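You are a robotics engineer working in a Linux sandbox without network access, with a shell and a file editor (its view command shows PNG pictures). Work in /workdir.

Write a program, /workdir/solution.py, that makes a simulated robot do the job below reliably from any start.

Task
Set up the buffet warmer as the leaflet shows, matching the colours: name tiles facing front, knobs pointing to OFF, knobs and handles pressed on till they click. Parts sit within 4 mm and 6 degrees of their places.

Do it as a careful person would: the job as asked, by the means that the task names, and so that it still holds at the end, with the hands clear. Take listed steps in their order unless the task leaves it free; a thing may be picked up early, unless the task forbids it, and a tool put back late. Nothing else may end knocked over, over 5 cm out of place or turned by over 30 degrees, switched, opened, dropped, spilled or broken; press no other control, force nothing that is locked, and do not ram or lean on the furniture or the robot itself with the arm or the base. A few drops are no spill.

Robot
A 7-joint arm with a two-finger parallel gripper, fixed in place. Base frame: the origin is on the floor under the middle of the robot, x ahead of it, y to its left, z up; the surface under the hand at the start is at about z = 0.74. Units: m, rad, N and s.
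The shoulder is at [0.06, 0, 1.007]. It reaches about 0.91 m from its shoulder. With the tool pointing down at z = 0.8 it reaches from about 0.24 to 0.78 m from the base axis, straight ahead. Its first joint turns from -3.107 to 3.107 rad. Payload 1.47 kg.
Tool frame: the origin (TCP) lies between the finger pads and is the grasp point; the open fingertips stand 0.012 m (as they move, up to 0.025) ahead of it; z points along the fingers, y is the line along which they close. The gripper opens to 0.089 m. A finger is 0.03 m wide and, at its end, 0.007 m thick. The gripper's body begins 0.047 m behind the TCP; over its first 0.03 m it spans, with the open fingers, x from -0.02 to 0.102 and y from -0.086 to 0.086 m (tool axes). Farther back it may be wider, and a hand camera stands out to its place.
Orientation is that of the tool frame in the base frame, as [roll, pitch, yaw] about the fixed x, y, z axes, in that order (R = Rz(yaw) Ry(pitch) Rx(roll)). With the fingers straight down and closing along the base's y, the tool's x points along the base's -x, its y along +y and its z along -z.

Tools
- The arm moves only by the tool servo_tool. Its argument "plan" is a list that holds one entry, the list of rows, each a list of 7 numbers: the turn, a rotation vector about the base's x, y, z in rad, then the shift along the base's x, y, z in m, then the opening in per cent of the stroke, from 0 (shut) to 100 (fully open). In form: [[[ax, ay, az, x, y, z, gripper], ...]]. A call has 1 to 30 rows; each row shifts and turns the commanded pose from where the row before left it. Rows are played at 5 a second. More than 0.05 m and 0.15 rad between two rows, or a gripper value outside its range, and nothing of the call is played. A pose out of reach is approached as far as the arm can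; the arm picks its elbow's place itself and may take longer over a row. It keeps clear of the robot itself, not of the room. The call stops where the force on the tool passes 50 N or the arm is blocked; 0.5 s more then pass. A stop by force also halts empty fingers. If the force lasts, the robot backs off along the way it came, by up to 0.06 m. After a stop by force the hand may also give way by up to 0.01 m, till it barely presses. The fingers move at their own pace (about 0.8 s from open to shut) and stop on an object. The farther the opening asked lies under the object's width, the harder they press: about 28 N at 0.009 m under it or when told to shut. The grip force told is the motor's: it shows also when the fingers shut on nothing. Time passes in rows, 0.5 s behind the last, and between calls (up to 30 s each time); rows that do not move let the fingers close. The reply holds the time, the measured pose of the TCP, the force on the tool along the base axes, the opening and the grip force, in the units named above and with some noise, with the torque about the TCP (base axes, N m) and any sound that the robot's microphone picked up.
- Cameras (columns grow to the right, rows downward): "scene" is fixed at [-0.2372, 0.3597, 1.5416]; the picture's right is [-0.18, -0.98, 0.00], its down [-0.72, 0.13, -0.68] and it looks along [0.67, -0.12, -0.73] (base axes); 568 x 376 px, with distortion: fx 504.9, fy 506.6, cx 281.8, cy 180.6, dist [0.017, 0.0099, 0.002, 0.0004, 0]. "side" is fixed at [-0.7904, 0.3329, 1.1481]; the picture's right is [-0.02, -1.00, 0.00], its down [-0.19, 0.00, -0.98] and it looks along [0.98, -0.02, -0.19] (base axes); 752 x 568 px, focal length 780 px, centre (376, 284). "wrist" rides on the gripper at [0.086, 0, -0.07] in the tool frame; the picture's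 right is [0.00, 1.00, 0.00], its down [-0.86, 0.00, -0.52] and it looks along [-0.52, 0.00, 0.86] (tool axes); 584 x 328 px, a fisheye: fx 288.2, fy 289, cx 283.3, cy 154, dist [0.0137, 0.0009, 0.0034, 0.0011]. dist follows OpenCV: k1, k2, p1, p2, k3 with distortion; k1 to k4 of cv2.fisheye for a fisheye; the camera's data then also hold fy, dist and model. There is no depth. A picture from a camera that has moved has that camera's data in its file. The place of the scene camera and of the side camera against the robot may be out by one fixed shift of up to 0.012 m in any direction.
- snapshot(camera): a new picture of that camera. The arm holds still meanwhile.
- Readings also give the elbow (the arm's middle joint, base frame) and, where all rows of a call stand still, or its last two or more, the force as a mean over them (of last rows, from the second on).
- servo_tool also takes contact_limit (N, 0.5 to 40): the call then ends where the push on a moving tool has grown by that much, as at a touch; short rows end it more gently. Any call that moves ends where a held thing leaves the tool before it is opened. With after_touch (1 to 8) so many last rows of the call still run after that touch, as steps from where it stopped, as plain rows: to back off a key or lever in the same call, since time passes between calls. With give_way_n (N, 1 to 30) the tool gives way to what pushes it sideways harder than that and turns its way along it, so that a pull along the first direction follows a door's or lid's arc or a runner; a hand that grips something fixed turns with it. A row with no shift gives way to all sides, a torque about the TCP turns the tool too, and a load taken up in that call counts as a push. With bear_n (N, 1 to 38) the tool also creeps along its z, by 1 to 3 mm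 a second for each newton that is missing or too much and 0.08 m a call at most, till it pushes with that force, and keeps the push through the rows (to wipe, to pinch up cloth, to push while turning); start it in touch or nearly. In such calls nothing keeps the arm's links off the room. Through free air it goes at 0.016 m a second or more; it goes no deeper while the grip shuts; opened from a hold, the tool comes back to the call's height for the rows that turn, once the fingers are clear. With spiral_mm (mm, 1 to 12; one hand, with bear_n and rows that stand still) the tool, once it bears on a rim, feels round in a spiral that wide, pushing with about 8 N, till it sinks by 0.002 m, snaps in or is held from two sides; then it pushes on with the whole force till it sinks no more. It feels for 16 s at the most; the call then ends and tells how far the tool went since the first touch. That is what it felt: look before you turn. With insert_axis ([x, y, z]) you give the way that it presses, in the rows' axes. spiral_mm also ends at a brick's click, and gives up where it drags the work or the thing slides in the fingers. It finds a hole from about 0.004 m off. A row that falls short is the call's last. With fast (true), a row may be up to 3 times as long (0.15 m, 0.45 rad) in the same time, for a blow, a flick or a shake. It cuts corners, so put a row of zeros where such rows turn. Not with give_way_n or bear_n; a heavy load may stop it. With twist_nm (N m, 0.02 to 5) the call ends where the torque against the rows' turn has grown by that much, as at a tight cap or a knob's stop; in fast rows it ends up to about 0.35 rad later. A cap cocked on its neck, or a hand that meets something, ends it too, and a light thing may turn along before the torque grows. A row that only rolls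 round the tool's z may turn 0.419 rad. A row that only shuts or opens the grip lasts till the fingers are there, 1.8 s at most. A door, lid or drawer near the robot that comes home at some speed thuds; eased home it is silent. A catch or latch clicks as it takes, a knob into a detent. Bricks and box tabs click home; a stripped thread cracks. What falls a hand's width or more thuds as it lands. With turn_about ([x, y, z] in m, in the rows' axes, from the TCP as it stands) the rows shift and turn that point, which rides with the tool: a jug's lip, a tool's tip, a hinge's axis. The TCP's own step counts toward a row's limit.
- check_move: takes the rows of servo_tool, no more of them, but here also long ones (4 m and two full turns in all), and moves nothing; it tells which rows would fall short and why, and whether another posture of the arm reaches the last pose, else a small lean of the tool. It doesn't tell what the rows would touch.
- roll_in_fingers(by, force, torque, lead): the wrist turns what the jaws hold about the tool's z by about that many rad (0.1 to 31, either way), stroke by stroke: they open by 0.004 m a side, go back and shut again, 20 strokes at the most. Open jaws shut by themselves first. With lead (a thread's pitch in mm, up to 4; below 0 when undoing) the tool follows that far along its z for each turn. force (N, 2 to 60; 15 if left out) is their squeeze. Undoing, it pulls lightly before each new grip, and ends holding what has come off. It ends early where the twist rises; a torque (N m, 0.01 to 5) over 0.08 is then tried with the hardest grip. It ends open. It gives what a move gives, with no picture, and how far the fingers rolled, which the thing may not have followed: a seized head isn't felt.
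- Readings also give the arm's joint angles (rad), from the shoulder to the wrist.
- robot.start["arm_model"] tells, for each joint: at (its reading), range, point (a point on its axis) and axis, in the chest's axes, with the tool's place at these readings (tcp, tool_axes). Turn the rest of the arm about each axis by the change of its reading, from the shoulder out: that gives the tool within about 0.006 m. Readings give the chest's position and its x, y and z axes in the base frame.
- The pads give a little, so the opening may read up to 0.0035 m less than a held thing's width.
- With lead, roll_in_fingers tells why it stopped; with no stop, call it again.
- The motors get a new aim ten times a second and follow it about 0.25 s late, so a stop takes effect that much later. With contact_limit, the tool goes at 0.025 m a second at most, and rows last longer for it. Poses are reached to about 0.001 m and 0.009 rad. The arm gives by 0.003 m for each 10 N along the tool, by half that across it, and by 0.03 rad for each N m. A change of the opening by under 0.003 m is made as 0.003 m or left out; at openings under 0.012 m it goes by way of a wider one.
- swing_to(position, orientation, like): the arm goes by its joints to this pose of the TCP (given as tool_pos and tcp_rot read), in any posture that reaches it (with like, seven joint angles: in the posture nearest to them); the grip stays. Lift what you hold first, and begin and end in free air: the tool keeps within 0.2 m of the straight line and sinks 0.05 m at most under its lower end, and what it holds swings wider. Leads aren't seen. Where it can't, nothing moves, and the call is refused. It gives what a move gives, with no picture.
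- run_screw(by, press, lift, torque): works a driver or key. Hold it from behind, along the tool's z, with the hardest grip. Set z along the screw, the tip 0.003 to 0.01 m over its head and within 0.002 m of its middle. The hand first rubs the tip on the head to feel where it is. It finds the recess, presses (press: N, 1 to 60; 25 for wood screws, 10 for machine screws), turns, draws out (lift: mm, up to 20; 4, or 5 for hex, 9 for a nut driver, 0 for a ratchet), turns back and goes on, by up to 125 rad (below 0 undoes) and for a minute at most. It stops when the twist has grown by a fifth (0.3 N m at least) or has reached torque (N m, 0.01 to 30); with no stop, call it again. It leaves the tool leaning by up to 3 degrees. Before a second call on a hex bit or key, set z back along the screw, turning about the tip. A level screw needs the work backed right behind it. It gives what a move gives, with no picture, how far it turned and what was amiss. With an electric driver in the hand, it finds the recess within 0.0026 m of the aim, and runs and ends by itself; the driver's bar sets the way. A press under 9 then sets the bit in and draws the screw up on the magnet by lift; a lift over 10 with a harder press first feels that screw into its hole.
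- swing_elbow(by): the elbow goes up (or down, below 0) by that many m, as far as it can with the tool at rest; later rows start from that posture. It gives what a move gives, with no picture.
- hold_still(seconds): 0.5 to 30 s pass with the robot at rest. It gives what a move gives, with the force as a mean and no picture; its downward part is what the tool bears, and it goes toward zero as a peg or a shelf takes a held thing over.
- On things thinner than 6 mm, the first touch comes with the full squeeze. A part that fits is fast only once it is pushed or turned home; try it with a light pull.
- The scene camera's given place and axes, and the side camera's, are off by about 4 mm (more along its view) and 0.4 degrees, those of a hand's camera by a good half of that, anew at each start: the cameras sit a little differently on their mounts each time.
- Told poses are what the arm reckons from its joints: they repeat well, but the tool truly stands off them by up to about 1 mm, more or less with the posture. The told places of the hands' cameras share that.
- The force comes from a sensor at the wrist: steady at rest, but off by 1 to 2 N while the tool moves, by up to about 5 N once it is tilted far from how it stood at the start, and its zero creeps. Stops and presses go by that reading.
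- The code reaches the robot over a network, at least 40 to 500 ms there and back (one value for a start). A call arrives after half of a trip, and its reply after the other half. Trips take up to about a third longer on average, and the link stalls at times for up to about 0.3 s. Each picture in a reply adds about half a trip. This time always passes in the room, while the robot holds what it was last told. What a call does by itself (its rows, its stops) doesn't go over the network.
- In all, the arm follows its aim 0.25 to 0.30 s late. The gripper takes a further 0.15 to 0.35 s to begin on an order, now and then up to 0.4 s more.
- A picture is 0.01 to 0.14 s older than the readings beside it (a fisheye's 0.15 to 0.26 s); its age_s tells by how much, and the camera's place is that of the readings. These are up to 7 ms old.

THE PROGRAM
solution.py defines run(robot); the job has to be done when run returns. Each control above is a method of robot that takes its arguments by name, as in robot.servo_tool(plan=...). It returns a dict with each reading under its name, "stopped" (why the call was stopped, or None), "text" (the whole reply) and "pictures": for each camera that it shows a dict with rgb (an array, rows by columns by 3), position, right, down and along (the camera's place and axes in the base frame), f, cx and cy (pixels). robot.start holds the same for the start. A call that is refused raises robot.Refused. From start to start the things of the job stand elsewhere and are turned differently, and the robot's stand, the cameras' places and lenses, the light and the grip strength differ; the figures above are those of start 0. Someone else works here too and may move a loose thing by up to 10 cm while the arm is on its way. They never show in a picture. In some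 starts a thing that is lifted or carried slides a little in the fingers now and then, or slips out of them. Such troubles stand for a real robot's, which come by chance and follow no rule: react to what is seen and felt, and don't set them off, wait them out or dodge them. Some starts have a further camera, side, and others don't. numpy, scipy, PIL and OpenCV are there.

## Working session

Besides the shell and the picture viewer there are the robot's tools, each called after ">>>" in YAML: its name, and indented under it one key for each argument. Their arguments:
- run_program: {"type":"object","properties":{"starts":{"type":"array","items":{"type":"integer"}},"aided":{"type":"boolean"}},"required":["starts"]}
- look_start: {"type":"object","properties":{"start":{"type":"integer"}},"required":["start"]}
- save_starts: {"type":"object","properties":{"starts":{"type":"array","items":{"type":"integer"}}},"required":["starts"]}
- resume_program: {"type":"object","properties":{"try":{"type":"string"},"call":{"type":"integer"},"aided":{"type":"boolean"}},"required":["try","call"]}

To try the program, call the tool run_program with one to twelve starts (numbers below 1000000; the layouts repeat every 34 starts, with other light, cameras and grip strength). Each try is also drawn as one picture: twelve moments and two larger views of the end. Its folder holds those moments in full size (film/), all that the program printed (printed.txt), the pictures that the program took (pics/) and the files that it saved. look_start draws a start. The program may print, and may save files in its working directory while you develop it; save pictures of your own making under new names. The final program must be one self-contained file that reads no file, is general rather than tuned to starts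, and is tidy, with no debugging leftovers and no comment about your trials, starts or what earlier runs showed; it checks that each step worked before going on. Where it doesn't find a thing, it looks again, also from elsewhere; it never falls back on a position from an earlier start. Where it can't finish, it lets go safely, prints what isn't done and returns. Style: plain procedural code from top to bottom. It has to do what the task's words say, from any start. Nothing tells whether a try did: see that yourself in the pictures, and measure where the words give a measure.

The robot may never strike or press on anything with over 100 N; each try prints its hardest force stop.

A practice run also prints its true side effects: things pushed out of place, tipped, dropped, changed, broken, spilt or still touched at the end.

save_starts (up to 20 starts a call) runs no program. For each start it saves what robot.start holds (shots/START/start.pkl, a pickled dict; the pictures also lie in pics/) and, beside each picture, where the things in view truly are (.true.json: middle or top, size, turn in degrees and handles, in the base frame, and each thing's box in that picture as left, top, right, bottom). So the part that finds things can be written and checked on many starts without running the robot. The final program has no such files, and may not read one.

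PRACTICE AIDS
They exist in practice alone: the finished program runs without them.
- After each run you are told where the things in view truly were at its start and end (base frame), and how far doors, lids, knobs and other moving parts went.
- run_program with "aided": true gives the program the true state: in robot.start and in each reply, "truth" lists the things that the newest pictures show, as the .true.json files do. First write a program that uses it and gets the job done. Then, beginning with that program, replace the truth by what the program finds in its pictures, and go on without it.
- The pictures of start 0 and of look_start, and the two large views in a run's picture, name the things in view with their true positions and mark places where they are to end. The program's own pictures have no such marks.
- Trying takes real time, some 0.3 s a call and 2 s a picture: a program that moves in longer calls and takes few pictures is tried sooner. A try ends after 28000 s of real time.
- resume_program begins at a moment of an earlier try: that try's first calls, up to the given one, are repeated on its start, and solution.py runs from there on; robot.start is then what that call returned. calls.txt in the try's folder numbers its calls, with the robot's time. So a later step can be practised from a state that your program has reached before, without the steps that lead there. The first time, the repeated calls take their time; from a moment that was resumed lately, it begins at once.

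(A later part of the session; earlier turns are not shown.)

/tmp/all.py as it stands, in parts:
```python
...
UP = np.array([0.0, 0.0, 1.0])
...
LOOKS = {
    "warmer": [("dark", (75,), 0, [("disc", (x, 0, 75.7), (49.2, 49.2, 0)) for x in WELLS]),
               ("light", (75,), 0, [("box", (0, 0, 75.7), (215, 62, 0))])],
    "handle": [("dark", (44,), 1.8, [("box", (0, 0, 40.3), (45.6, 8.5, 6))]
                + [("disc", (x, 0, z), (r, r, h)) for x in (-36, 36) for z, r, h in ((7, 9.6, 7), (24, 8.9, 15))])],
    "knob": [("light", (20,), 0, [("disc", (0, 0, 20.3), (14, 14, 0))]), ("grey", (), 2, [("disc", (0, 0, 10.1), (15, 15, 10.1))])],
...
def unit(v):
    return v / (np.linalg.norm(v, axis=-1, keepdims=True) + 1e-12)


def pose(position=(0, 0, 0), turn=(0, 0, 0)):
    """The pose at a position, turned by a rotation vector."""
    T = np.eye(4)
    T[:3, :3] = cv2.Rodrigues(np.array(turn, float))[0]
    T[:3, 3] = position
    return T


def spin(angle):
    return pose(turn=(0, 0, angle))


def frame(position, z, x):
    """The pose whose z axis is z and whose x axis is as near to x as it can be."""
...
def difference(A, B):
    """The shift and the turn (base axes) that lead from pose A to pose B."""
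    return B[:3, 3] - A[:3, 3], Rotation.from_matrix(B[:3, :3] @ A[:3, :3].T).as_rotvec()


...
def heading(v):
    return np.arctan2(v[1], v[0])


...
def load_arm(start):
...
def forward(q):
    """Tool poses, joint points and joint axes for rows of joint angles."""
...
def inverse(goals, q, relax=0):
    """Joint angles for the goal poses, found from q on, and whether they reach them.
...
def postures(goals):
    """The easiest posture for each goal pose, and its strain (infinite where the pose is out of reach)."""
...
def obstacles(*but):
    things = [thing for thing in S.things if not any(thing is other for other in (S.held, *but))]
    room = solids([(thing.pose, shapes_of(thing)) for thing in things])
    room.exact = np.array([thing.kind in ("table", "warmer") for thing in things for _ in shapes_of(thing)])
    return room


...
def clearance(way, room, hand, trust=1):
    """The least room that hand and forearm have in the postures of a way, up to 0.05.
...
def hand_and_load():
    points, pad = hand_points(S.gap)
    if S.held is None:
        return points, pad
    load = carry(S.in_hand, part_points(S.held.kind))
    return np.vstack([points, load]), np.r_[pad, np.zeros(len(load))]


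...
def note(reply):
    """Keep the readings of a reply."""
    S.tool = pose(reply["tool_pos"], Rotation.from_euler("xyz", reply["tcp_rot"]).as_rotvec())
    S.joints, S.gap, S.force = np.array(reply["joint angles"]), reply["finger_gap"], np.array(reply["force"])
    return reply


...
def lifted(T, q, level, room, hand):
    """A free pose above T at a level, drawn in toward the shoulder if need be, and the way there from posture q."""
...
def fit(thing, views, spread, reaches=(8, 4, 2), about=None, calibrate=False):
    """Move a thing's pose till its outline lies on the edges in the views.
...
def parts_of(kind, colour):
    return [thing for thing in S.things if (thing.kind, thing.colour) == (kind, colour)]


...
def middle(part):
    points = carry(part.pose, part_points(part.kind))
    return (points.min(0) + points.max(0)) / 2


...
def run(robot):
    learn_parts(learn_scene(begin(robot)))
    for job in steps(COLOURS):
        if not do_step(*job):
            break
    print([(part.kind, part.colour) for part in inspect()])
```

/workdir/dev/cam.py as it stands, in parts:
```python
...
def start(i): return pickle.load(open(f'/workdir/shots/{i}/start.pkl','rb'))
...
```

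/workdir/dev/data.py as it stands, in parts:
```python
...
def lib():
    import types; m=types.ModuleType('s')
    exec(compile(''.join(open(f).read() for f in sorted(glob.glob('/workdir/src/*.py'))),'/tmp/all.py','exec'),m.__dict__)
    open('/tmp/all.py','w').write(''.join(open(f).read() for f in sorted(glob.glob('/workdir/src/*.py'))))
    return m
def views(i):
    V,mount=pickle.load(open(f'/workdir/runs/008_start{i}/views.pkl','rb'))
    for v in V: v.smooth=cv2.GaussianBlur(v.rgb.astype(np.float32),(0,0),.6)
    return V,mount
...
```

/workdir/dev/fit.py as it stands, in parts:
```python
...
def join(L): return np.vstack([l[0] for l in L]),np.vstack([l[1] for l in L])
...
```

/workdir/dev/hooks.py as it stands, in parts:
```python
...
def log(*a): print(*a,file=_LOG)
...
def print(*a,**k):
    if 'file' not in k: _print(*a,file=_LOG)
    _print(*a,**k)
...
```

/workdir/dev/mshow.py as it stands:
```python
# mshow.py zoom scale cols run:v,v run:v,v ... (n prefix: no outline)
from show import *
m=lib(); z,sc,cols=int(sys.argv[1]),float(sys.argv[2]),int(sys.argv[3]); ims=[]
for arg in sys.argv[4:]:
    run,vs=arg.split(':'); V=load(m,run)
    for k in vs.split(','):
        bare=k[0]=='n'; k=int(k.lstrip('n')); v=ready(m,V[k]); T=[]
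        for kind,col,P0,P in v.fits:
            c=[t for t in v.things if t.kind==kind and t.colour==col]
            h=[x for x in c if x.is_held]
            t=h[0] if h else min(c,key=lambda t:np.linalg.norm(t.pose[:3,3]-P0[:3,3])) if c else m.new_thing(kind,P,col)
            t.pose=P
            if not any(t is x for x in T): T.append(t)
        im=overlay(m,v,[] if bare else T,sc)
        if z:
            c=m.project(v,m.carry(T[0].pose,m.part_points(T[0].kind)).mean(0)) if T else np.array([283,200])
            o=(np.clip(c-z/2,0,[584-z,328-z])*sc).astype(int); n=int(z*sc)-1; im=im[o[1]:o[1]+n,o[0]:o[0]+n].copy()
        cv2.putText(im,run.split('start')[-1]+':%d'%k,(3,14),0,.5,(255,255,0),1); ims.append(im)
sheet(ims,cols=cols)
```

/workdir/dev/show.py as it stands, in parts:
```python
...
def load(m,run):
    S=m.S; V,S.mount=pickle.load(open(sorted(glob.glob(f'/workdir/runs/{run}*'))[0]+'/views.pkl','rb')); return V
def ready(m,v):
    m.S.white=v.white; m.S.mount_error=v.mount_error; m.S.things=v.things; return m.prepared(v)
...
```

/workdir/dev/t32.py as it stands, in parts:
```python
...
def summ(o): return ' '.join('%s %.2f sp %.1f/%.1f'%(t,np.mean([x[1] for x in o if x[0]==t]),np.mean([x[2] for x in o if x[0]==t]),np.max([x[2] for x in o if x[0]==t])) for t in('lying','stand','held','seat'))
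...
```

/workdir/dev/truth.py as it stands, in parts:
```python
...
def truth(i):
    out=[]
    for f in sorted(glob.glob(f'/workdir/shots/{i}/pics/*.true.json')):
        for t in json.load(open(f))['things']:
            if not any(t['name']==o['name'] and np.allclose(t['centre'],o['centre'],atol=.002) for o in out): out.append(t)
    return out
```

```bash
cd /workdir; cat > dev/seen.py <<'E'
import sys,glob,re,collections
for f in sorted(sum((glob.glob(f'/workdir/runs/{a}*/log.txt') for a in sys.argv[1:]),[])):
    s=f.split('start')[1].split('/')[0]; out=[]; k=''; tr=[]
    for l in open(f):
        x=re.match(r't\d+ TAKE (\w+)',l)
        if x: k=x[1]
        x=re.match(r'\s+v(\d+) fit warmer ([\d.]+) d \[(.*?)\]',l)
        if x: out.append('%s%s:%s(%s)'%(k[0],x[1],x[2][1:],','.join(x[3].split()[:2])))
        x=re.match(r'\s+TRUE placed-est \[(.*?)\]',l)
        if x and k=='knob': tr.append(','.join(x[1].split()[:2]))
    if len(out)>2: print(s,' '.join(out),'TRUE',tr)
E
python dev/seen.py 015; cd dev; python mshow.py 0 1.0 3 015_start30:25,21,29 015_start41:21 015_start27:79,83
```

```text
15 h13:.92(0.1,-0.) h17:.83(0.3,-0.) k21:.73(0.8,-0.2) k25:.74(0.1,-0.2) k29:.90(-0.1,-0.1) c33:.77(-0.2,-0.2) c37:.71(0.4,0.) c41:.72(0.3,0.3) l45:.66(0.1,0.3) l49:.65(0.3,0.) l53:.72(0.4,0.4) TRUE ['0.4,1.1', '0.6,0.8', '0.1,1.3']
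2 h13:.80(-0.8,-0.4) h17:.86(-0.3,-0.8) k21:.82(0.4,0.7) k25:.80(1.3,1.) k29:.81(-0.5,0.1) TRUE ['-0.1,0.1', '0.8,0.2', '0.2,0.4']
20 h13:.95(-0.1,-0.1) h17:.89(0.1,0.1) k21:.86(0.4,-0.1) k25:.80(0.5,-0.2) k34:.90(0.8,-0.1) c38:.92(0.1,0.2) c42:.79(0.3,-0.1) c46:.69(-0.,0.2) l50:.71(-0.3,0.1) l54:.71(0.1,0.2) l58:.74(0.4,0.4) t62:.70(-0.2,-0.1) t66:.51(-0.8,0.8) t70:.59(-0.,0.4) TRUE ['0.,0.1', '-0.3,0.', '0.1,0.6']
27 h22:.87(0.4,0.5) h26:.85(0.3,0.3) k30:.79(0.7,0.3) k34:.82(0.6,0.3) k38:.77(0.2,0.3) c42:.85(0.4,0.6) c46:.72(0.6,0.6) c55:.69(0.5,0.8) l59:.69(0.4,0.9) l63:.72(0.4,0.8) l67:.68(0.5,1.) t71:.64(0.2,0.4) t75:.47(0.3,1.1) t79:.63(0.3,0.8) s83:.90(-0.4,1.7) s87:.81(-0.1,1.6) s91:.81(0.7,1.3) TRUE ['0.5,0.6', '0.,0.9', '0.3,0.5']
30 h13:.84(0.1,0.8) h17:.81(1.2,0.4) k21:.78(0.6,0.7) k25:.51(0.1,-2.2) k29:.49(0.1,-0.1) c33:.87(0.5,1.2) c37:.70(0.1,1.2) c41:.67(0.6,1.) l45:.70(-0.2,1.1) l49:.68(0.,0.9) l53:.96(-1.2,0.7) t57:.76(1.2,-0.4) TRUE ['1.6,0.6', '1.3,0.9', '1.6,0.5']
41 h13:.95(0.6,0.1) h17:.87(-0.6,-0.2) k21:.70(0.8,0.1) k25:.73(0.7,0.3) k29:.79(1.4,0.9) c33:.90(0.5,0.) c37:.78(0.4,0.2) c41:.68(0.6,0.4) l45:.69(0.9,0.9) l49:.73(0.4,0.2) l53:.85(0.8,0.1) t57:.82(0.5,0.5) t58:.83(0.7,0.6) t64:.66(-0.2,1.1) TRUE ['1.1,0.3', '0.6,-0.1', '0.8,0.2']
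47 h13:.94(0.2,0.1) h17:.90(0.2,0.3) k21:.72(0.,0.1) k25:.83(0.4,-0.) TRUE ['1.2,-0.3', '1.4,-0.8']
```

View /workdir/view/a.png

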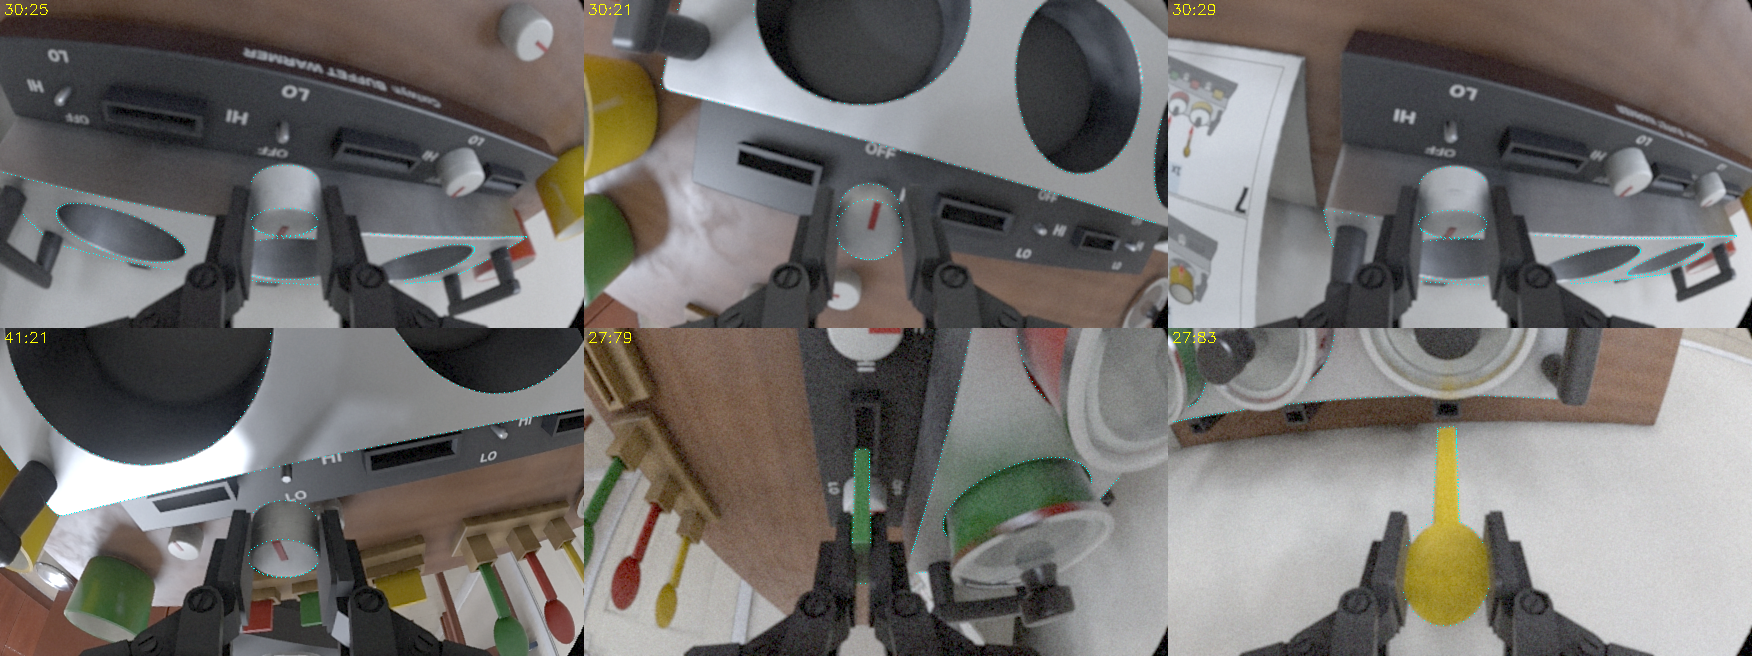

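```bash
cd /workdir; for s in 20 27; do echo == $s; grep -B7 -A3 "did not get hold" runs/015_start$s/log.txt | cut -c1-200; done; echo; grep -B5 "spoon: it is not where" runs/015_start20/log.txt | cut -c1-170| head -30; for s in 27 30 15; do echo == $s; grep -B3 -A2 "no place to look" runs/015_start$s/log.txt | cut -c1-170 | head -8; done
```

```text
== 20
    v27 fit knob 0.68 d [ 0.  -0.4  0. ] t [0. 0. 0.] [ -68.3 -194.4    0. ] r[ 0.   0.  77.2]
      shows 0.80
t361 TAKE knob None cost 2.8 w30 grip z [ 0.1  0.1 -1. ] x [0.7 0.7 0.2] at [ -68.3 -194.4    0. ] r[ 0.   0.  77.1] [ 0.7  0.2  0.1  2.2  0.2  0.6 -0.8]
    v28 fit knob 0.73 d [0.8 0.1 0. ] t [0. 0. 0.] [ -67.5 -194.3    0. ] r[ 0.   0.  77.1]
      shows 0.78
    t375 NEWPOS white heat knob [472. 350. 750.] tilt 0 yaw 44.0 tool [421.3 381.5 771.5] was [array([421., 384., 750.]), array([467., 476., 782.]), array([560., 393., 782.])]
    t379 play {} asked [0. 0. 0.] went [ 0.   0.  -0.1] F [ 0.8 -0.4  0.6] gap 0.0 |  
a knob: the fingers did not get hold of it
t394 known warmer:0.00 table:0.00 leaflet:0.00 crock:0.46 crock:0.70 crock:0.82 lid:1.27 lid:1.22 lid:1.19 spoon:1.00 spoon:1.09 spoon:1.19 tile:0.70 tile:1.17 tile:1.18 handle:1.37 handle:1.16 knob:1
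    v32 fit knob 0.71 d [ 0.2 -0.1  0. ] t [0. 0. 0.] [  -6.8 -186.4    0. ] r[ 0.  0. 84.]
      shows 0.75
== 27
      shows 0.82
t552 TAKE crock green cost 1.2 w7 grip z [-0.1  0.  -1. ] x [-0. -1. -0.] at [-242.3 -253.9    0. ] r[0. 0. 2.] [ 1.6 -0.1  0.   2.4 -0.1  0.9  0.1]
    v49 fit crock 0.71 d [0.2 0.2 0. ] t [0. 0. 0.] [-242.2 -253.7    0. ] r[0. 0. 2.]
      shows 0.65
    t563 NEWPOS green crock [170. 417. 778.] tilt 0 yaw 66.0 tool [ 62.6 410.1 864.4] was [array([110., 411., 778.])]
    t564 NEWPOS green crock [178. 418. 778.] tilt 0 yaw 66.0 tool [ 62.5 411.1 864.7] was [array([110., 411., 778.]), array([170., 417., 778.])]
    t571 play {} asked [0. 0. 0.] went [0. 0. 0.] F [0.4 0.1 0. ] gap 0.0 |  
green crock: the fingers did not get hold of it
    swing refused [ 1.5 -0.6  0.3  2.7 -0.3  0.8  1.1] [ 2.  -0.2  0.1  2.4 -0.7  1.1  1.7]
    swing refused [ 1.8 -0.3  0.2  2.5 -0.6  1.   1.6] [ 2.  -0.2  0.1  2.4 -0.7  1.1  1.7]
    swing refused [ 1.8 -0.3  0.2  2.5 -0.6  1.   1.6] [ 2.  -0.2  0.1  2.4 -0.7  1.1  1.7]

    v72 fit spoon 0.95 d [ 0.8 -1.5  0. ] t [0.  0.  0.4] [ 162.4 -281.7   12. ] r[  0.   0. -13.]
      shows 0.95
t998 TAKE spoon yellow cost 2.3 w34 grip z [-0.   0.5 -0.9] x [-0.   0.9  0.5] at [ 162.4 -281.7   12. ] r[  0.   0. -13.] [ 0.3 -0.2  0.   2.6  0.5  0.3 -0.8]
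    v73 fit spoon 0.59 d [ 0. -0.  0.] t [0.  0.  0.1] [ 162.4 -281.7   12. ] r[  0.    0.  -12.9]
      shows 0.04
yellow spoon: it is not where it was
--
    v77 fit spoon 0.86 d [ 0.2 -0.7  0. ] t [ 0.   0.  -1.5] [ 162.3 -281.6   12. ] r[  0.    0.  -10.1]
      shows 0.91
t1016 TAKE spoon yellow cost 2.3 w34 grip z [-0.   0.5 -0.9] x [-0.   0.9  0.5] at [ 162.3 -281.6   12. ] r[  0.    0.  -10.1] [ 0.3 -0.2  0.   2.6  0.6  0.3 -0.9]
    v78 fit spoon 0.60 d [-0.  -0.1  0. ] t [ 0.   0.  -1.7] [ 162.2 -281.6   12. ] r[  0.    0.  -11.8]
      shows 0.06
yellow spoon: it is not where it was
--
    v82 fit spoon 0.85 d [ 0.1 -0.6  0. ] t [ 0.   0.  -1.5] [ 162.2 -281.4   12. ] r[ 0.   0.  -9.8]
      shows 0.91
t1034 TAKE spoon yellow cost 2.3 w34 grip z [-0.   0.5 -0.9] x [-0.   0.9  0.5] at [ 162.2 -281.4   12. ] r[ 0.   0.  -9.8] [ 0.3 -0.2  0.   2.6  0.6  0.3 -0.9]
    v83 fit spoon 0.59 d [-0. -0.  0.] t [ 0.   0.  -1.9] [ 162.2 -281.4   12. ] r[  0.    0.  -11.7]
      shows 0.07
yellow spoon: it is not where it was
--
    v87 fit spoon 0.91 d [ 0.8 -1.2  0. ] t [ 0.   0.  -1.2] [ 163.  -281.6   12. ] r[  0.    0.  -11.8]
      shows 0.94
t1051 TAKE spoon yellow cost 2.2 w34 grip z [-0.   0.5 -0.9] x [-0.   0.9  0.5] at [ 163.  -281.6   12. ] r[  0.    0.  -11.8] [ 0.3 -0.2  0.   2.6  0.6  0.3 -0.8]
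    v88 fit spoon 0.62 d [ 0.  -0.1  0. ] t [ 0.   0.  -0.9] [ 163.1 -281.6   12. ] r[  0.    0.  -12.7]
      shows 0.09
yellow spoon: it is not where it was
--
    v101 fit spoon 0.95 d [ 0.6 -1.1  0. ] t [0.  0.  0.2] [ 162.4 -281.5   12. ] r[  0.   0. -13.]
      shows 0.95
== 27
    swing refused [-0.5 -0.2 -1.1  2.9 -2.6 -1.2 -0.2] [-0.6 -0.3 -1.2  3.  -2.8 -1.4 -0.2]
    swing refused [-0.7 -0.6 -0.7  2.7 -2.6 -1.4  0.3] [-0.7 -0.5 -1.   2.9 -2.8 -1.5  0.1]
    swing refused [-0.7 -0.6 -0.7  2.7 -2.6 -1.4  0.3] [-0.7 -0.5 -1.   2.9 -2.8 -1.5  0.1]
yellow tile: there is no place to look from
    v69 fit tile 0.92 d [-0.2  1.4  0. ] t [ 0.   0.  -0.3] [  45.8 -274.3   12. ] r[0.  0.  2.8]
      shows 0.84
== 30
    t851 NEWPOS yellow name tile [512. 382. 794.] tilt 0 yaw -42.0 tool [509.  383.4 817.4] was []
    v58 SITS tile yellow True 0.34 [0.1 0.3 0. ] [-0.2  0.  -0.1]
      TRUE placed-est [2.  0.9 0. ] yaw -0.1 tilt 0
red tile: there is no place to look from
red tile: there is no place to look from
red tile: there is no place to look from
red tile: there is no place to look from
red tile: there is no place to look from
== 15
    swing refused [-0.9 -0.7 -0.5  2.   0.3  2.4 -2. ] [-1.9 -0.6 -0.5  2.1  0.1  2.7 -2.5]
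    swing refused [-0.9 -0.7 -0.5  2.   0.3  2.4 -2. ] [-1.1 -0.7 -0.5  2.   0.2  2.5 -2.1]
t792 known warmer:0.00 table:0.00 leaflet:0.00 crock:0.43 crock:0.69 crock:0.73 lid:1.14 lid:1.14 lid:1.14 spoon:0.99 spoon:0.92 spoon:1.06 tile:1.07 tile:1.14 handle:1.1
yellow tile: there is no place to look from
yellow tile: there is no place to look from
yellow tile: there is no place to look from
yellow tile: there is no place to look from
    v72 SITS crock yellow False 0.00 [0. 0. 0.] [0. 0. 0.]
```

```bash
cd /workdir/dev; cat > off.py <<'E'
from show import *
def state(m,run,k,layout=None):
    S=m.S; V=load(m,run); v=V[k]; st=start(int(run.split('start')[1])%34); m.load_arm(st); m.note(st)
    S.things=v.things; S.held=None; S.mount_error=v.mount_error; S.white=v.white; S.lost_at=None
    for t in S.things:
        if t.kind=='warmer': S.warmer=t
        if t.kind=='table': S.table_top=t; S.back=t.pose[:3,1]
    S.frame=S.warmer.pose; S.tool=v.tool; S.joints=m.postures([v.tool])[0][0]; S.gap=v.gap; return V
E
cat > t35.py <<'E'
from off import *
m=lib(); S=m.S; UP=m.UP
for run,k,col in(('015_start41',65,'red'),('015_start30',58,'red'),('015_start15',64,'yellow'),('015_start27',68,'yellow')):
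    V=state(m,run,k); p=m.parts_of('tile',col)[0]; target=m.middle(p); print(run,target,np.hypot(*target[:2]))
    for lean in(.6,.4,.2,0):
      out=[]
      for roll in(0,-.6,.6,1.57,-1.57,3.14):
        sight=m.unit(np.tan(lean)*S.back-UP); cam=m.frame(target-.18*sight,sight,np.cross(S.back,UP)); g=cam@m.spin(roll)@m.pose(turn=(-.18,0,0))@np.linalg.inv(S.mount)
        q,c=m.postures([g]); out.append('%5.1f/%3.0f'%(c[0],1e3*m.clearance(q[0],m.obstacles(),m.hand_and_load())))
      print(lean,*out)
E
python t35.py; python mshow.py 0 1.3 2 015_start20:73,72
```

```text
015_start41 [0.32 0.21 0.77] 0.3816299266026141
0.6   inf/ 50   inf/ 50   inf/ 50   inf/ 50   4.0/ 39   2.1/ 50
0.4   inf/ 50   inf/ 50   inf/ 50   3.1/ 45   2.3/ 36   1.7/ 50
0.2   inf/ 50   inf/ 50   inf/ 50   1.4/ 45   0.7/ 34   inf/ 50
0   inf/ 50   2.4/ 48   3.0/ 46   0.4/ 45   0.5/ 33   inf/ 50
015_start30 [0.33 0.26 0.77] 0.42447372065907546
0.6   inf/  4   inf/ 44   inf/ 39   4.0/ 46   3.8/ 34   1.7/ 50
0.4   inf/ 50   4.6/ 50   4.7/ 50   1.7/ 45   1.6/ 32   inf/ 50
0.2   inf/ 50   3.4/ 49   3.6/ 49   0.6/ 45   0.6/ 32   inf/ 50
0   2.5/ 50   1.5/ 47   1.6/ 47   0.5/ 45   0.5/ 33   inf/ 50Traceback (most recent call last):
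  File "/workdir/dev/t35.py", line 4, in <module>
    V=state(m,run,k); p=m.parts_of('tile',col)[0]; target=m.middle(p); print(run,target,np.hypot(*target[:2]))
                        ~~~~~~~~~~~~~~~~~~~~~~^^^
IndexError: list index out of range
```

View /workdir/view/a.png

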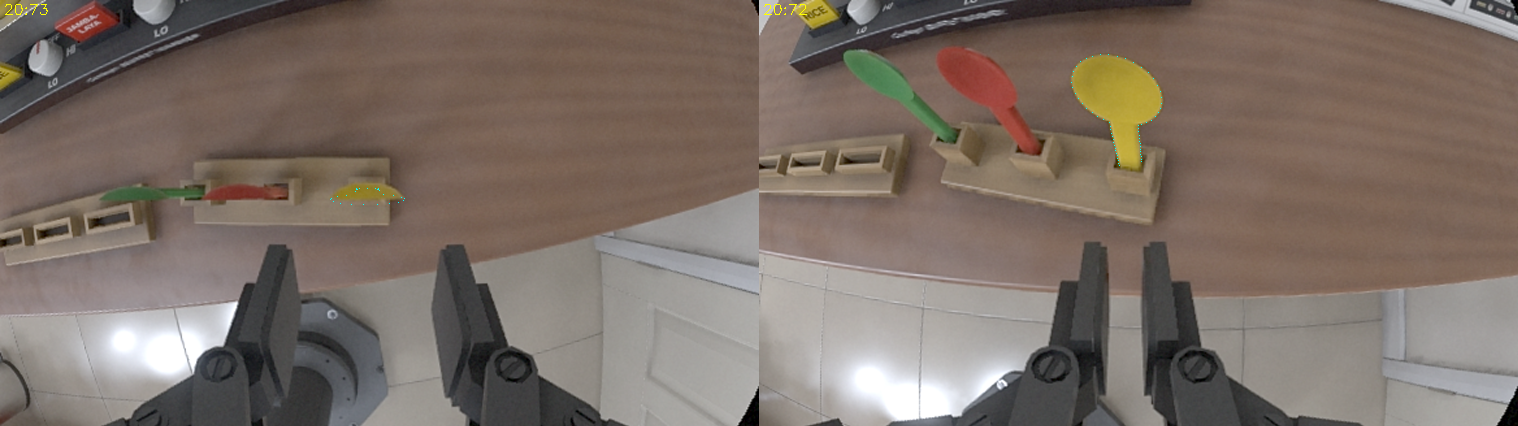

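```bash
cd /workdir/dev; cat > t36.py <<'E'
from off import *
import os
m=lib(); S=m.S
# survey estimate of yaw vs line through the three vs truth
for f in sorted(glob.glob('/workdir/runs/01[235]_start*/views.pkl')):
    run=f.split('/')[3]; V=load(m,run); n=int(run.split('start')[1]); T=truth(n%34)
    if len(V)<12: continue
    v=V[11]; out=[]
    for kind in('tile','spoon'):
        P=[t for t in v.things if t.kind==kind]
        if len(P)<3: continue
        y=[x['yaw'] for x in T if kind in x['name']][0]; X=np.array([p.pose[:2,3] for p in P]); d=np.linalg.svd(X-X.mean(0))[2][0]; d*=np.sign(d@P[0].pose[:2,0])
        out.append('%s own %s line %.1f'%(kind,np.array([np.degrees(m.heading(p.pose[:,0]))-y for p in P]).round(0),np.degrees(m.heading(d))-y))
    print(run,*out)
E
python t36.py
```

```text
012_start7 tile own [-0. -0.  0.] line -0.1 spoon own [-2. -2. -2.] line -0.1
013_start2 tile own [-0.  2.  2.] line 0.2 spoon own [-3.  1. -5.] line -0.2
013_start27 tile own [ 1. -0. -1.] line -0.5 spoon own [-7.  6. -5.] line -0.1
013_start3 tile own [-0.  2.  1.] line 0.1 spoon own [ 1.  0. -5.] line 0.5
013_start41 tile own [-0. -0. -0.] line -0.1 spoon own [-1. -2. -2.] line 0.2
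013_start47 tile own [-1.  0. -0.] line -0.4 spoon own [-1. -3. -2.] line -0.2
013_start6 tile own [-1.  2.  3.] line -0.0 spoon own [-6. -7. -4.] line 0.3
015_start12 tile own [-9.  1.  1.] line 0.8 spoon own [  1.  -0. -14.] line 0.3
015_start15 tile own [0. 2. 1.] line 0.1 spoon own [-4. -3. -2.] line 0.2
015_start17 tile own [-1.  0.  1.] line -0.0 spoon own [-1. -5. -3.] line -0.0
015_start19 tile own [-1.  1.  0.] line -0.2 spoon own [-2.  0. -1.] line 0.6
015_start2 tile own [0. 1. 2.] line 0.2 spoon own [-1.  1. -2.] line -0.1
015_start20 tile own [9. 0. 0.] line 1.0 spoon own [-1.  0. -2.] line -0.3
015_start27 tile own [ 0.  1. -1.] line -0.4 spoon own [-7. -8. -5.] line -0.3
015_start3 tile own [-0.  2.  0.] line 0.2 spoon own [ 1. -2. -4.] line 0.4
015_start30 tile own [-9.  3.  2.] line 1.3 spoon own [-5. -7. -5.] line -0.5
015_start41 tile own [-8. -0.  0.] line 1.1 spoon own [-1. -2. -2.] line 0.1
015_start47 tile own [-1.  1.  1.] line -0.4 spoon own [-2. -3. -2.] line -0.3
015_start6 tile own [9. 2. 1.] line 1.0 spoon own [ -5. -14.  -4.] line 0.2
```

```bash
cd /workdir; grep -n -A32 "SITS lid" runs/015_start15/log.txt | tail -42 | cut -c1-230
```

```text
168-      TRUE placed-est [0. 1. 0.] yaw 70.5 tilt 0
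169-    swing refused [ 0.4  0.3  0.   1.8  0.   0.9 -0.1] [-0.6 -0.  -1.3  3.  -2.8 -1.3 -0.4]
170-    swing refused [-0.5  0.  -1.   2.8 -2.4 -0.9 -0.4] [-0.5 -0.  -1.2  2.9 -2.6 -1.1 -0.4]
171-    swing refused [-0.5 -0.5 -0.7  2.6 -2.7 -1.1  0.4] [-0.7 -0.4 -1.1  2.9 -2.9 -1.4 -0. ]
172-    swing refused [-0.5 -0.5 -0.7  2.6 -2.7 -1.1  0.4] [-0.6 -0.4 -0.9  2.8 -2.8 -1.3  0.2]
173-    v55 fit tile 0.90 d [0.4 0.4 0. ] t [ 0.   0.  -0.1] [ -32.9 -274.8   12. ] r[0.  0.  0.8]
174-      shows 0.78
175-t701 TAKE tile yellow cost 3.9 w6 grip z [ 0.  0. -1.] x [-1.  0. -0.] at [ -32.9 -274.8   12. ] r[0.  0.  0.8] [ 0.7 -0.5 -0.   2.8 -0.   0.8 -1.7]
176-    t711 NEWPOS yellow name tile [288. 180. 774.] tilt 0 yaw -46.0 tool [293.1 177.9 979.7] was [array([301., 171., 774.])]
177-    t711 NEWPOS yellow buffet spoon [449. 118. 816.] tilt 6 yaw -25.0 tool [293.1 177.9 979.7] was [array([439.,  27., 816.])]
178-    t711 NEWPOS red name tile [184. 288. 774.] tilt 0 yaw -46.0 tool [293.1 177.9 979.7] was [array([196., 279., 774.])]
179-    t711 NEWPOS red buffet spoon [396. 139. 816.] tilt 0 yaw -26.0 tool [293.1 177.9 979.7] was [array([400.,  73., 816.])]
180-    t711 NEWPOS green name tile [236. 234. 774.] tilt 0 yaw -46.0 tool [293.1 177.9 979.7] was [array([248., 225., 774.])]
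181-    t711 NEWPOS green buffet spoon [342. 164. 816.] tilt 0 yaw -26.0 tool [293.1 177.9 979.7] was [array([362., 119., 816.])]
182-    v56 fit tile 0.59 d [ 0.  -2.5  0. ] t [0.  0.  0.1] [ -32.9 -277.4   12. ] r[0.  0.  0.9]
183-      shows 0.14
184-yellow tile: it is not where it was
185-    swing refused [ 0.4 -0.8 -0.1  2.7  0.2  1.2 -1.2] [-1.5 -0.8 -0.7  2.5  0.   2.3 -2.6]
186-    swing refused [-0.8 -0.8 -0.5  2.6  0.1  1.9 -2. ] [-1.  -0.8 -0.6  2.5  0.1  2.  -2.2]
187-    swing refused [-0.8 -0.8 -0.5  2.6  0.1  1.9 -2. ] [-1.5 -0.8 -0.7  2.5  0.   2.3 -2.6]
188-    swing refused [-0.8 -0.8 -0.5  2.6  0.1  1.9 -2. ] [-1.  -0.8 -0.6  2.5  0.1  2.  -2.2]
189-    swing refused [-0.8 -0.8 -0.5  2.6  0.1  1.9 -2. ] [-1.5 -0.8 -0.7  2.5  0.   2.3 -2.6]
190-    swing refused [-0.8 -0.8 -0.5  2.6  0.1  1.9 -2. ] [-1.  -0.8 -0.6  2.5  0.1  2.  -2.2]
191-    swing refused [-0.8 -0.8 -0.5  2.5  0.1  1.9 -2. ] [-1.5 -0.8 -0.7  2.5  0.   2.3 -2.6]
192-    swing refused [-0.8 -0.8 -0.5  2.5  0.1  1.9 -2. ] [-1.  -0.8 -0.6  2.5  0.1  2.  -2.2]
193-    swing refused [-0.7 -0.8 -0.5  2.4  0.1  2.  -2. ] [-1.5 -0.8 -0.7  2.4  0.   2.3 -2.5]
194-    swing refused [-0.7 -0.8 -0.5  2.4  0.1  2.  -2. ] [-1.  -0.8 -0.5  2.4  0.1  2.1 -2.1]
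195-    swing refused [-0.7 -0.8 -0.4  2.2  0.2  2.2 -1.9] [-1.5 -0.8 -0.6  2.3  0.1  2.5 -2.5]
196-    swing refused [-0.9 -0.8 -0.5  2.3  0.2  2.2 -2.1] [-1.2 -0.8 -0.6  2.3  0.1  2.3 -2.3]
197-    swing refused [-0.9 -0.7 -0.5  2.   0.3  2.4 -2. ] [-1.5 -0.7 -0.6  2.1  0.2  2.6 -2.4]
198-    swing refused [-0.9 -0.7 -0.5  2.   0.3  2.4 -2. ] [-1.1 -0.7 -0.5  2.   0.2  2.5 -2.2]
199-    swing refused [-0.9 -0.7 -0.5  2.   0.3  2.4 -2. ] [-1.7 -1.  -0.5  2.4  0.1  2.5 -2.5]
--
235:    v72 SITS lid None True 0.60 [0.1 0.2 0. ] [ 0.   0.3 -0. ]
236:    v72 SITS lid None True 0.62 [0.3 0.1 0. ] [-0.  -0.1  0. ]
237:    v72 SITS lid None True 0.57 [-0.7  1.   0.1] [-0.5 -0.5 -0. ]
238-    v72 SITS handle None True 0.55 [-0.5 -0.2 -0.5] [ 0.5 -0.5  0.2]
239-    v72 SITS handle None True 0.73 [ 0.6  0.1 -0.1] [ 0.2  0.2 -0.1]
240-    v72 SITS knob None True 0.56 [-0.2  0.1  0.6] [-0.2 -0.4  0. ]
241-    v72 SITS knob None True 0.54 [0.  0.3 1. ] [ 0.  -0.2  0. ]
242-    v72 SITS knob None True 0.56 [-0.2  0.2  0.6] [ 0.  -0.4 -0. ]
243-[('crock', 'yellow'), ('crock', 'red')]
```

```bash
cd /workdir; awk '{t=$0; sub(/.*time[ _s:]*/,"",t)} /(68[0-9]|69[0-9]|70[0-9]|71[0-9])\.[0-9]+ s/' runs/015_start15/calls.txt | cut -c1-200 | head -30; head -3 runs/015_start15/calls.txt; ls runs/015_start15/film; cat runs/015_start15/printed.txt | cut -c1-300
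```

```text
335 680.3 s swing_to
336 682.4 s swing_to
337 683.6 s swing_to
338 685.6 s swing_to
339 687.0 s swing_to
340 688.2 s swing_to
341 689.4 s swing_to
342 690.6 s swing_to
343 691.9 s swing_to
344 693.1 s swing_to
345 696.2 s servo_tool
346 700.8 s servo_tool
347 701.0 s snapshot
348 704.9 s servo_tool
349 706.6 s servo_tool
350 711.0 s swing_to
351 712.7 s servo_tool
352 712.9 s snapshot
353 716.5 s servo_tool
354 716.7 s snapshot
355 719.0 s swing_to
1 8.4 s swing_to
2 9.5 s servo_tool
3 9.8 s snapshot
00_0s.png
01_30s.png
02_59s.png
03_125s.png
04_157s.png
05_199s.png
06_251s.png
07_314s.png
08_390s.png
09_538s.png
10_670s.png
11_815s.png
yellow tile: it is not where it was
yellow tile: there is no place to look from
yellow tile: there is no place to look from
yellow tile: there is no place to look from
yellow tile: there is no place to look from
[('crock', 'yellow'), ('crock', 'red')]
```

```bash
cd /workdir/dev; cat > t37.py <<'E'
from off import *
m=lib(); S=m.S; UP=m.UP
V=state(m,'015_start15',55); v=V[55]; print('tool',v.tool[:3,3],v.tool[:3,2],v.tool[:3,0]); q,c=m.postures([v.tool]); print(q,c)
g=V[56].tool; qg=m.postures([g])[0][0]; print('goal',g[:3,3],qg)
room,hand=m.obstacles(),m.hand_and_load()
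S.joints=m.inverse(v.tool[None],np.array([[-.7,-.4,-1.1,2.9,-2.9,-1.4,0]]))[0][0]; print(S.joints,m.clearance(S.joints,room,hand))
for level in .74+np.array([.16,.2,.24,.28,.33,.38,.45]):
    (a,up),(b,down)=m.lifted(S.tool,S.joints,level,room,hand),m.lifted(g,qg,level,room,hand)
    if up is None or down is None: print(level,up is None,down is None); continue
    ac=np.linspace(up,down,int(abs(up-down).max()/.08)+2); T=m.forward(ac)[0]
    print(level,m.clearance(ac,room,hand),a[:3,3],b[:3,3],'min z',T[:,2,3].min(),'max off line',np.linalg.norm(np.cross(T[:,:3,3]-a[:3,3],m.unit(b[:3,3]-a[:3,3])),axis=1).max())
E
python t37.py; python mshow.py 0 1.3 2 015_start15:n55,n56
```

```text
tool [0.22 0.02 0.86] [ 0.56  0.7  -0.44] [-0.18  0.62  0.76]
[[-1.05 -1.05 -1.06  3.08 -0.06  1.49 -2.75]] [inf]
goal [0.29 0.18 0.88] [ 0.66 -0.49 -0.01  2.78 -0.01  0.85 -1.69]
[-0.76  0.61 -0.82  3.   -2.22 -1.25 -1.11] 0.05
0.9 -0.0034570330193125377 [0.22 0.02 0.9 ] [0.29 0.18 0.9 ] min z 0.7990831130293592 max off line 0.22884218224287384
0.94 0.009055480742286369 [0.22 0.02 0.94] [0.29 0.18 0.94] min z 0.8833933254404047 max off line 0.25793702039553706
0.98 0.05 [0.22 0.02 0.98] [0.29 0.18 0.98] min z 0.9689630103618425 max off line 0.28515559671216223
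1.02 0.05 [0.22 0.02 1.02] [0.29 0.18 1.02] min z 1.019591617446705 max off line 0.30652113113139584
1.07 0.05 [0.22 0.02 1.07] [0.29 0.18 1.07] min z 1.07 max off line 0.3291625888207146
1.12 0.05 [0.22 0.02 1.12] [0.29 0.18 1.12] min z 1.12 max off line 0.3489666329412674
1.19 True False
```

View /workdir/view/a.png

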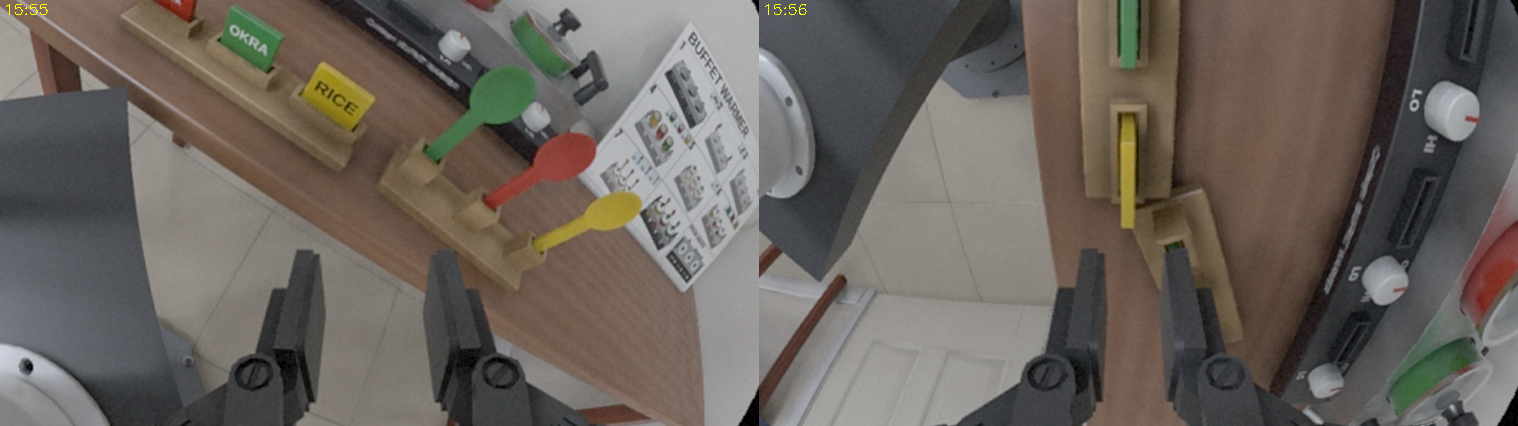

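```bash
cd /workdir/dev; cat > t38.py <<'E'
from t32 import *
E=[d for d in D if d[2]=='lying']+[d for d in D if d[2]=='stand'][::3]+[d for d in D if d[2]=='held'][::2]+[d for d in D if d[2]=='seat'][::2]
run('C',p1,E,(0,-.003,.003,-.006,.006),store=True)
p=list(p1); f=lambda p: np.mean([x[1] for x in run('C',p,E)]); best=f(p); print(best)
for step in(.7,.4):
    for i in range(len(p)):
        for s in(step,-step):
            ok=False
            while True:
                q=list(p); q[i]+=s; x=f(q)
                if x>best+.001: p,best,ok=q,x,True
                else: break
            if ok: break
    print(np.round(p,1),best,summ(run('C',p,E,store=True)),flush=True)
E
python t38.py &
cat > t39.py <<'E'
from off import *
m=lib(); S=m.S; D=[]
for run in('015_start20','015_start27','012_start7','013_start2','013_start27','013_start47'):
    V=load(m,run); n=int(run.split('start')[1]); y=[x['yaw'] for x in truth(n%34) if 'spoon' in x['name']][0]
    for k,v in enumerate(V):
        for kind,col,P0,P in v.fits:
            if kind=='spoon' and P[2,3]<.76 and not v.held and not(n==20 and k>80):
                D.append((run,k,ready(m,v),col,m.pose(P[:3,3],(0,0,np.radians(y))),S.mount)); break
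print(len(D))
def run(p,spread=0,pert=0):
    m.LOOKS['spoon']=[('own',(60,104),0,[('box',(0,0,42),(p[0],p[1],42)),('bowl',(0,p[2],p[3]),(p[4],p[5],p[6]))]+[('bowl',(0,p[7],p[3]),(p[8],p[9],p[8]*1.4))])]; out=[]
    for r,k,v,col,P,mount in D:
        S.mount_error=v.mount_error; S.things=v.things; t=m.parts_of('spoon',col)[0]; t.pose=P@m.spin(pert)
        s=m.fit(t,[v],(.004,.004,0,0,0,spread),(12,6,3,2) if spread else (4,2)); out.append((s,np.degrees(m.difference(P,t.pose)[1][2])))
    return np.array(out)
p=[5.9,2.2,-2.7,104.2,17,2.3,24,-.5,12,3.3]; f=lambda p: run(p)[:,0].mean(); best=f(p); print(best,run(p)[:,0]); print(run(p,.15,.1)[:,1].round(0))
for step in(1,.5):
    for i in range(len(p)):
        for s in(step,-step):
            ok=False
            while True:
                q=list(p); q[i]+=s; x=f(q)
                if x>best+.001: p,best,ok=q,x,True
                else: break
            if ok: break
    print(np.round(p,1),best,flush=True)
print(run(p)[:,0]); print(run(p,.15,.1)[:,1].round(0)); print(run(p,.15,-.1)[:,1].round(0))
E
python t39.py; wait
```

```text
18
0.8694752043980133 [0.94 0.61 0.94 0.57 0.93 0.96 0.85 0.93 0.85 0.87 0.73 0.81 0.97 0.93 0.95 0.92 0.93 0.96]
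[-0.  1. -0.  1.  0.  0.  2. -0.  1.  1. -0.  0.  1.  1.  0.  1.  0.  1.]
[  5.9   1.2  -2.7 104.2  17.    2.3  24.   -0.5  13.    3.3] 0.8746933929982124
[  5.9   1.2  -2.7 104.2  17.    1.8  24.   -0.5  13.    3.8] 0.8830902225729758
[0.97 0.64 0.97 0.62 0.94 0.95 0.88 0.92 0.85 0.87 0.83 0.82 0.94 0.93 0.94 0.93 0.94 0.95]
[-0.  0.  0.  1.  1.  0.  3. -0.  1.  1. -0. -0.  1.  1.  1.  1.  0.  0.]
[-0. -0. -0. -1.  0. -2. -2. -1. -2. -0. -1. -1. -1. -1. -1. -1. -0. -0.]
0.5522812732909657
[44.9  8.5 47.7 15.2  9.6  8.6 36.   2.5] 0.5761194591349377 lying 0.53 sp 0.0/0.0 stand 0.61 sp 0.0/0.0 held 0.55 sp 0.0/0.0 seat 0.61 sp 0.0/0.0
[44.9  8.5 47.7 15.6  9.6  8.6 36.   2.5] 0.5795706716122452 lying 0.54 sp 0.0/0.0 stand 0.61 sp 0.0/0.0 held 0.55 sp 0.0/0.0 seat 0.61 sp 0.0/0.0
```

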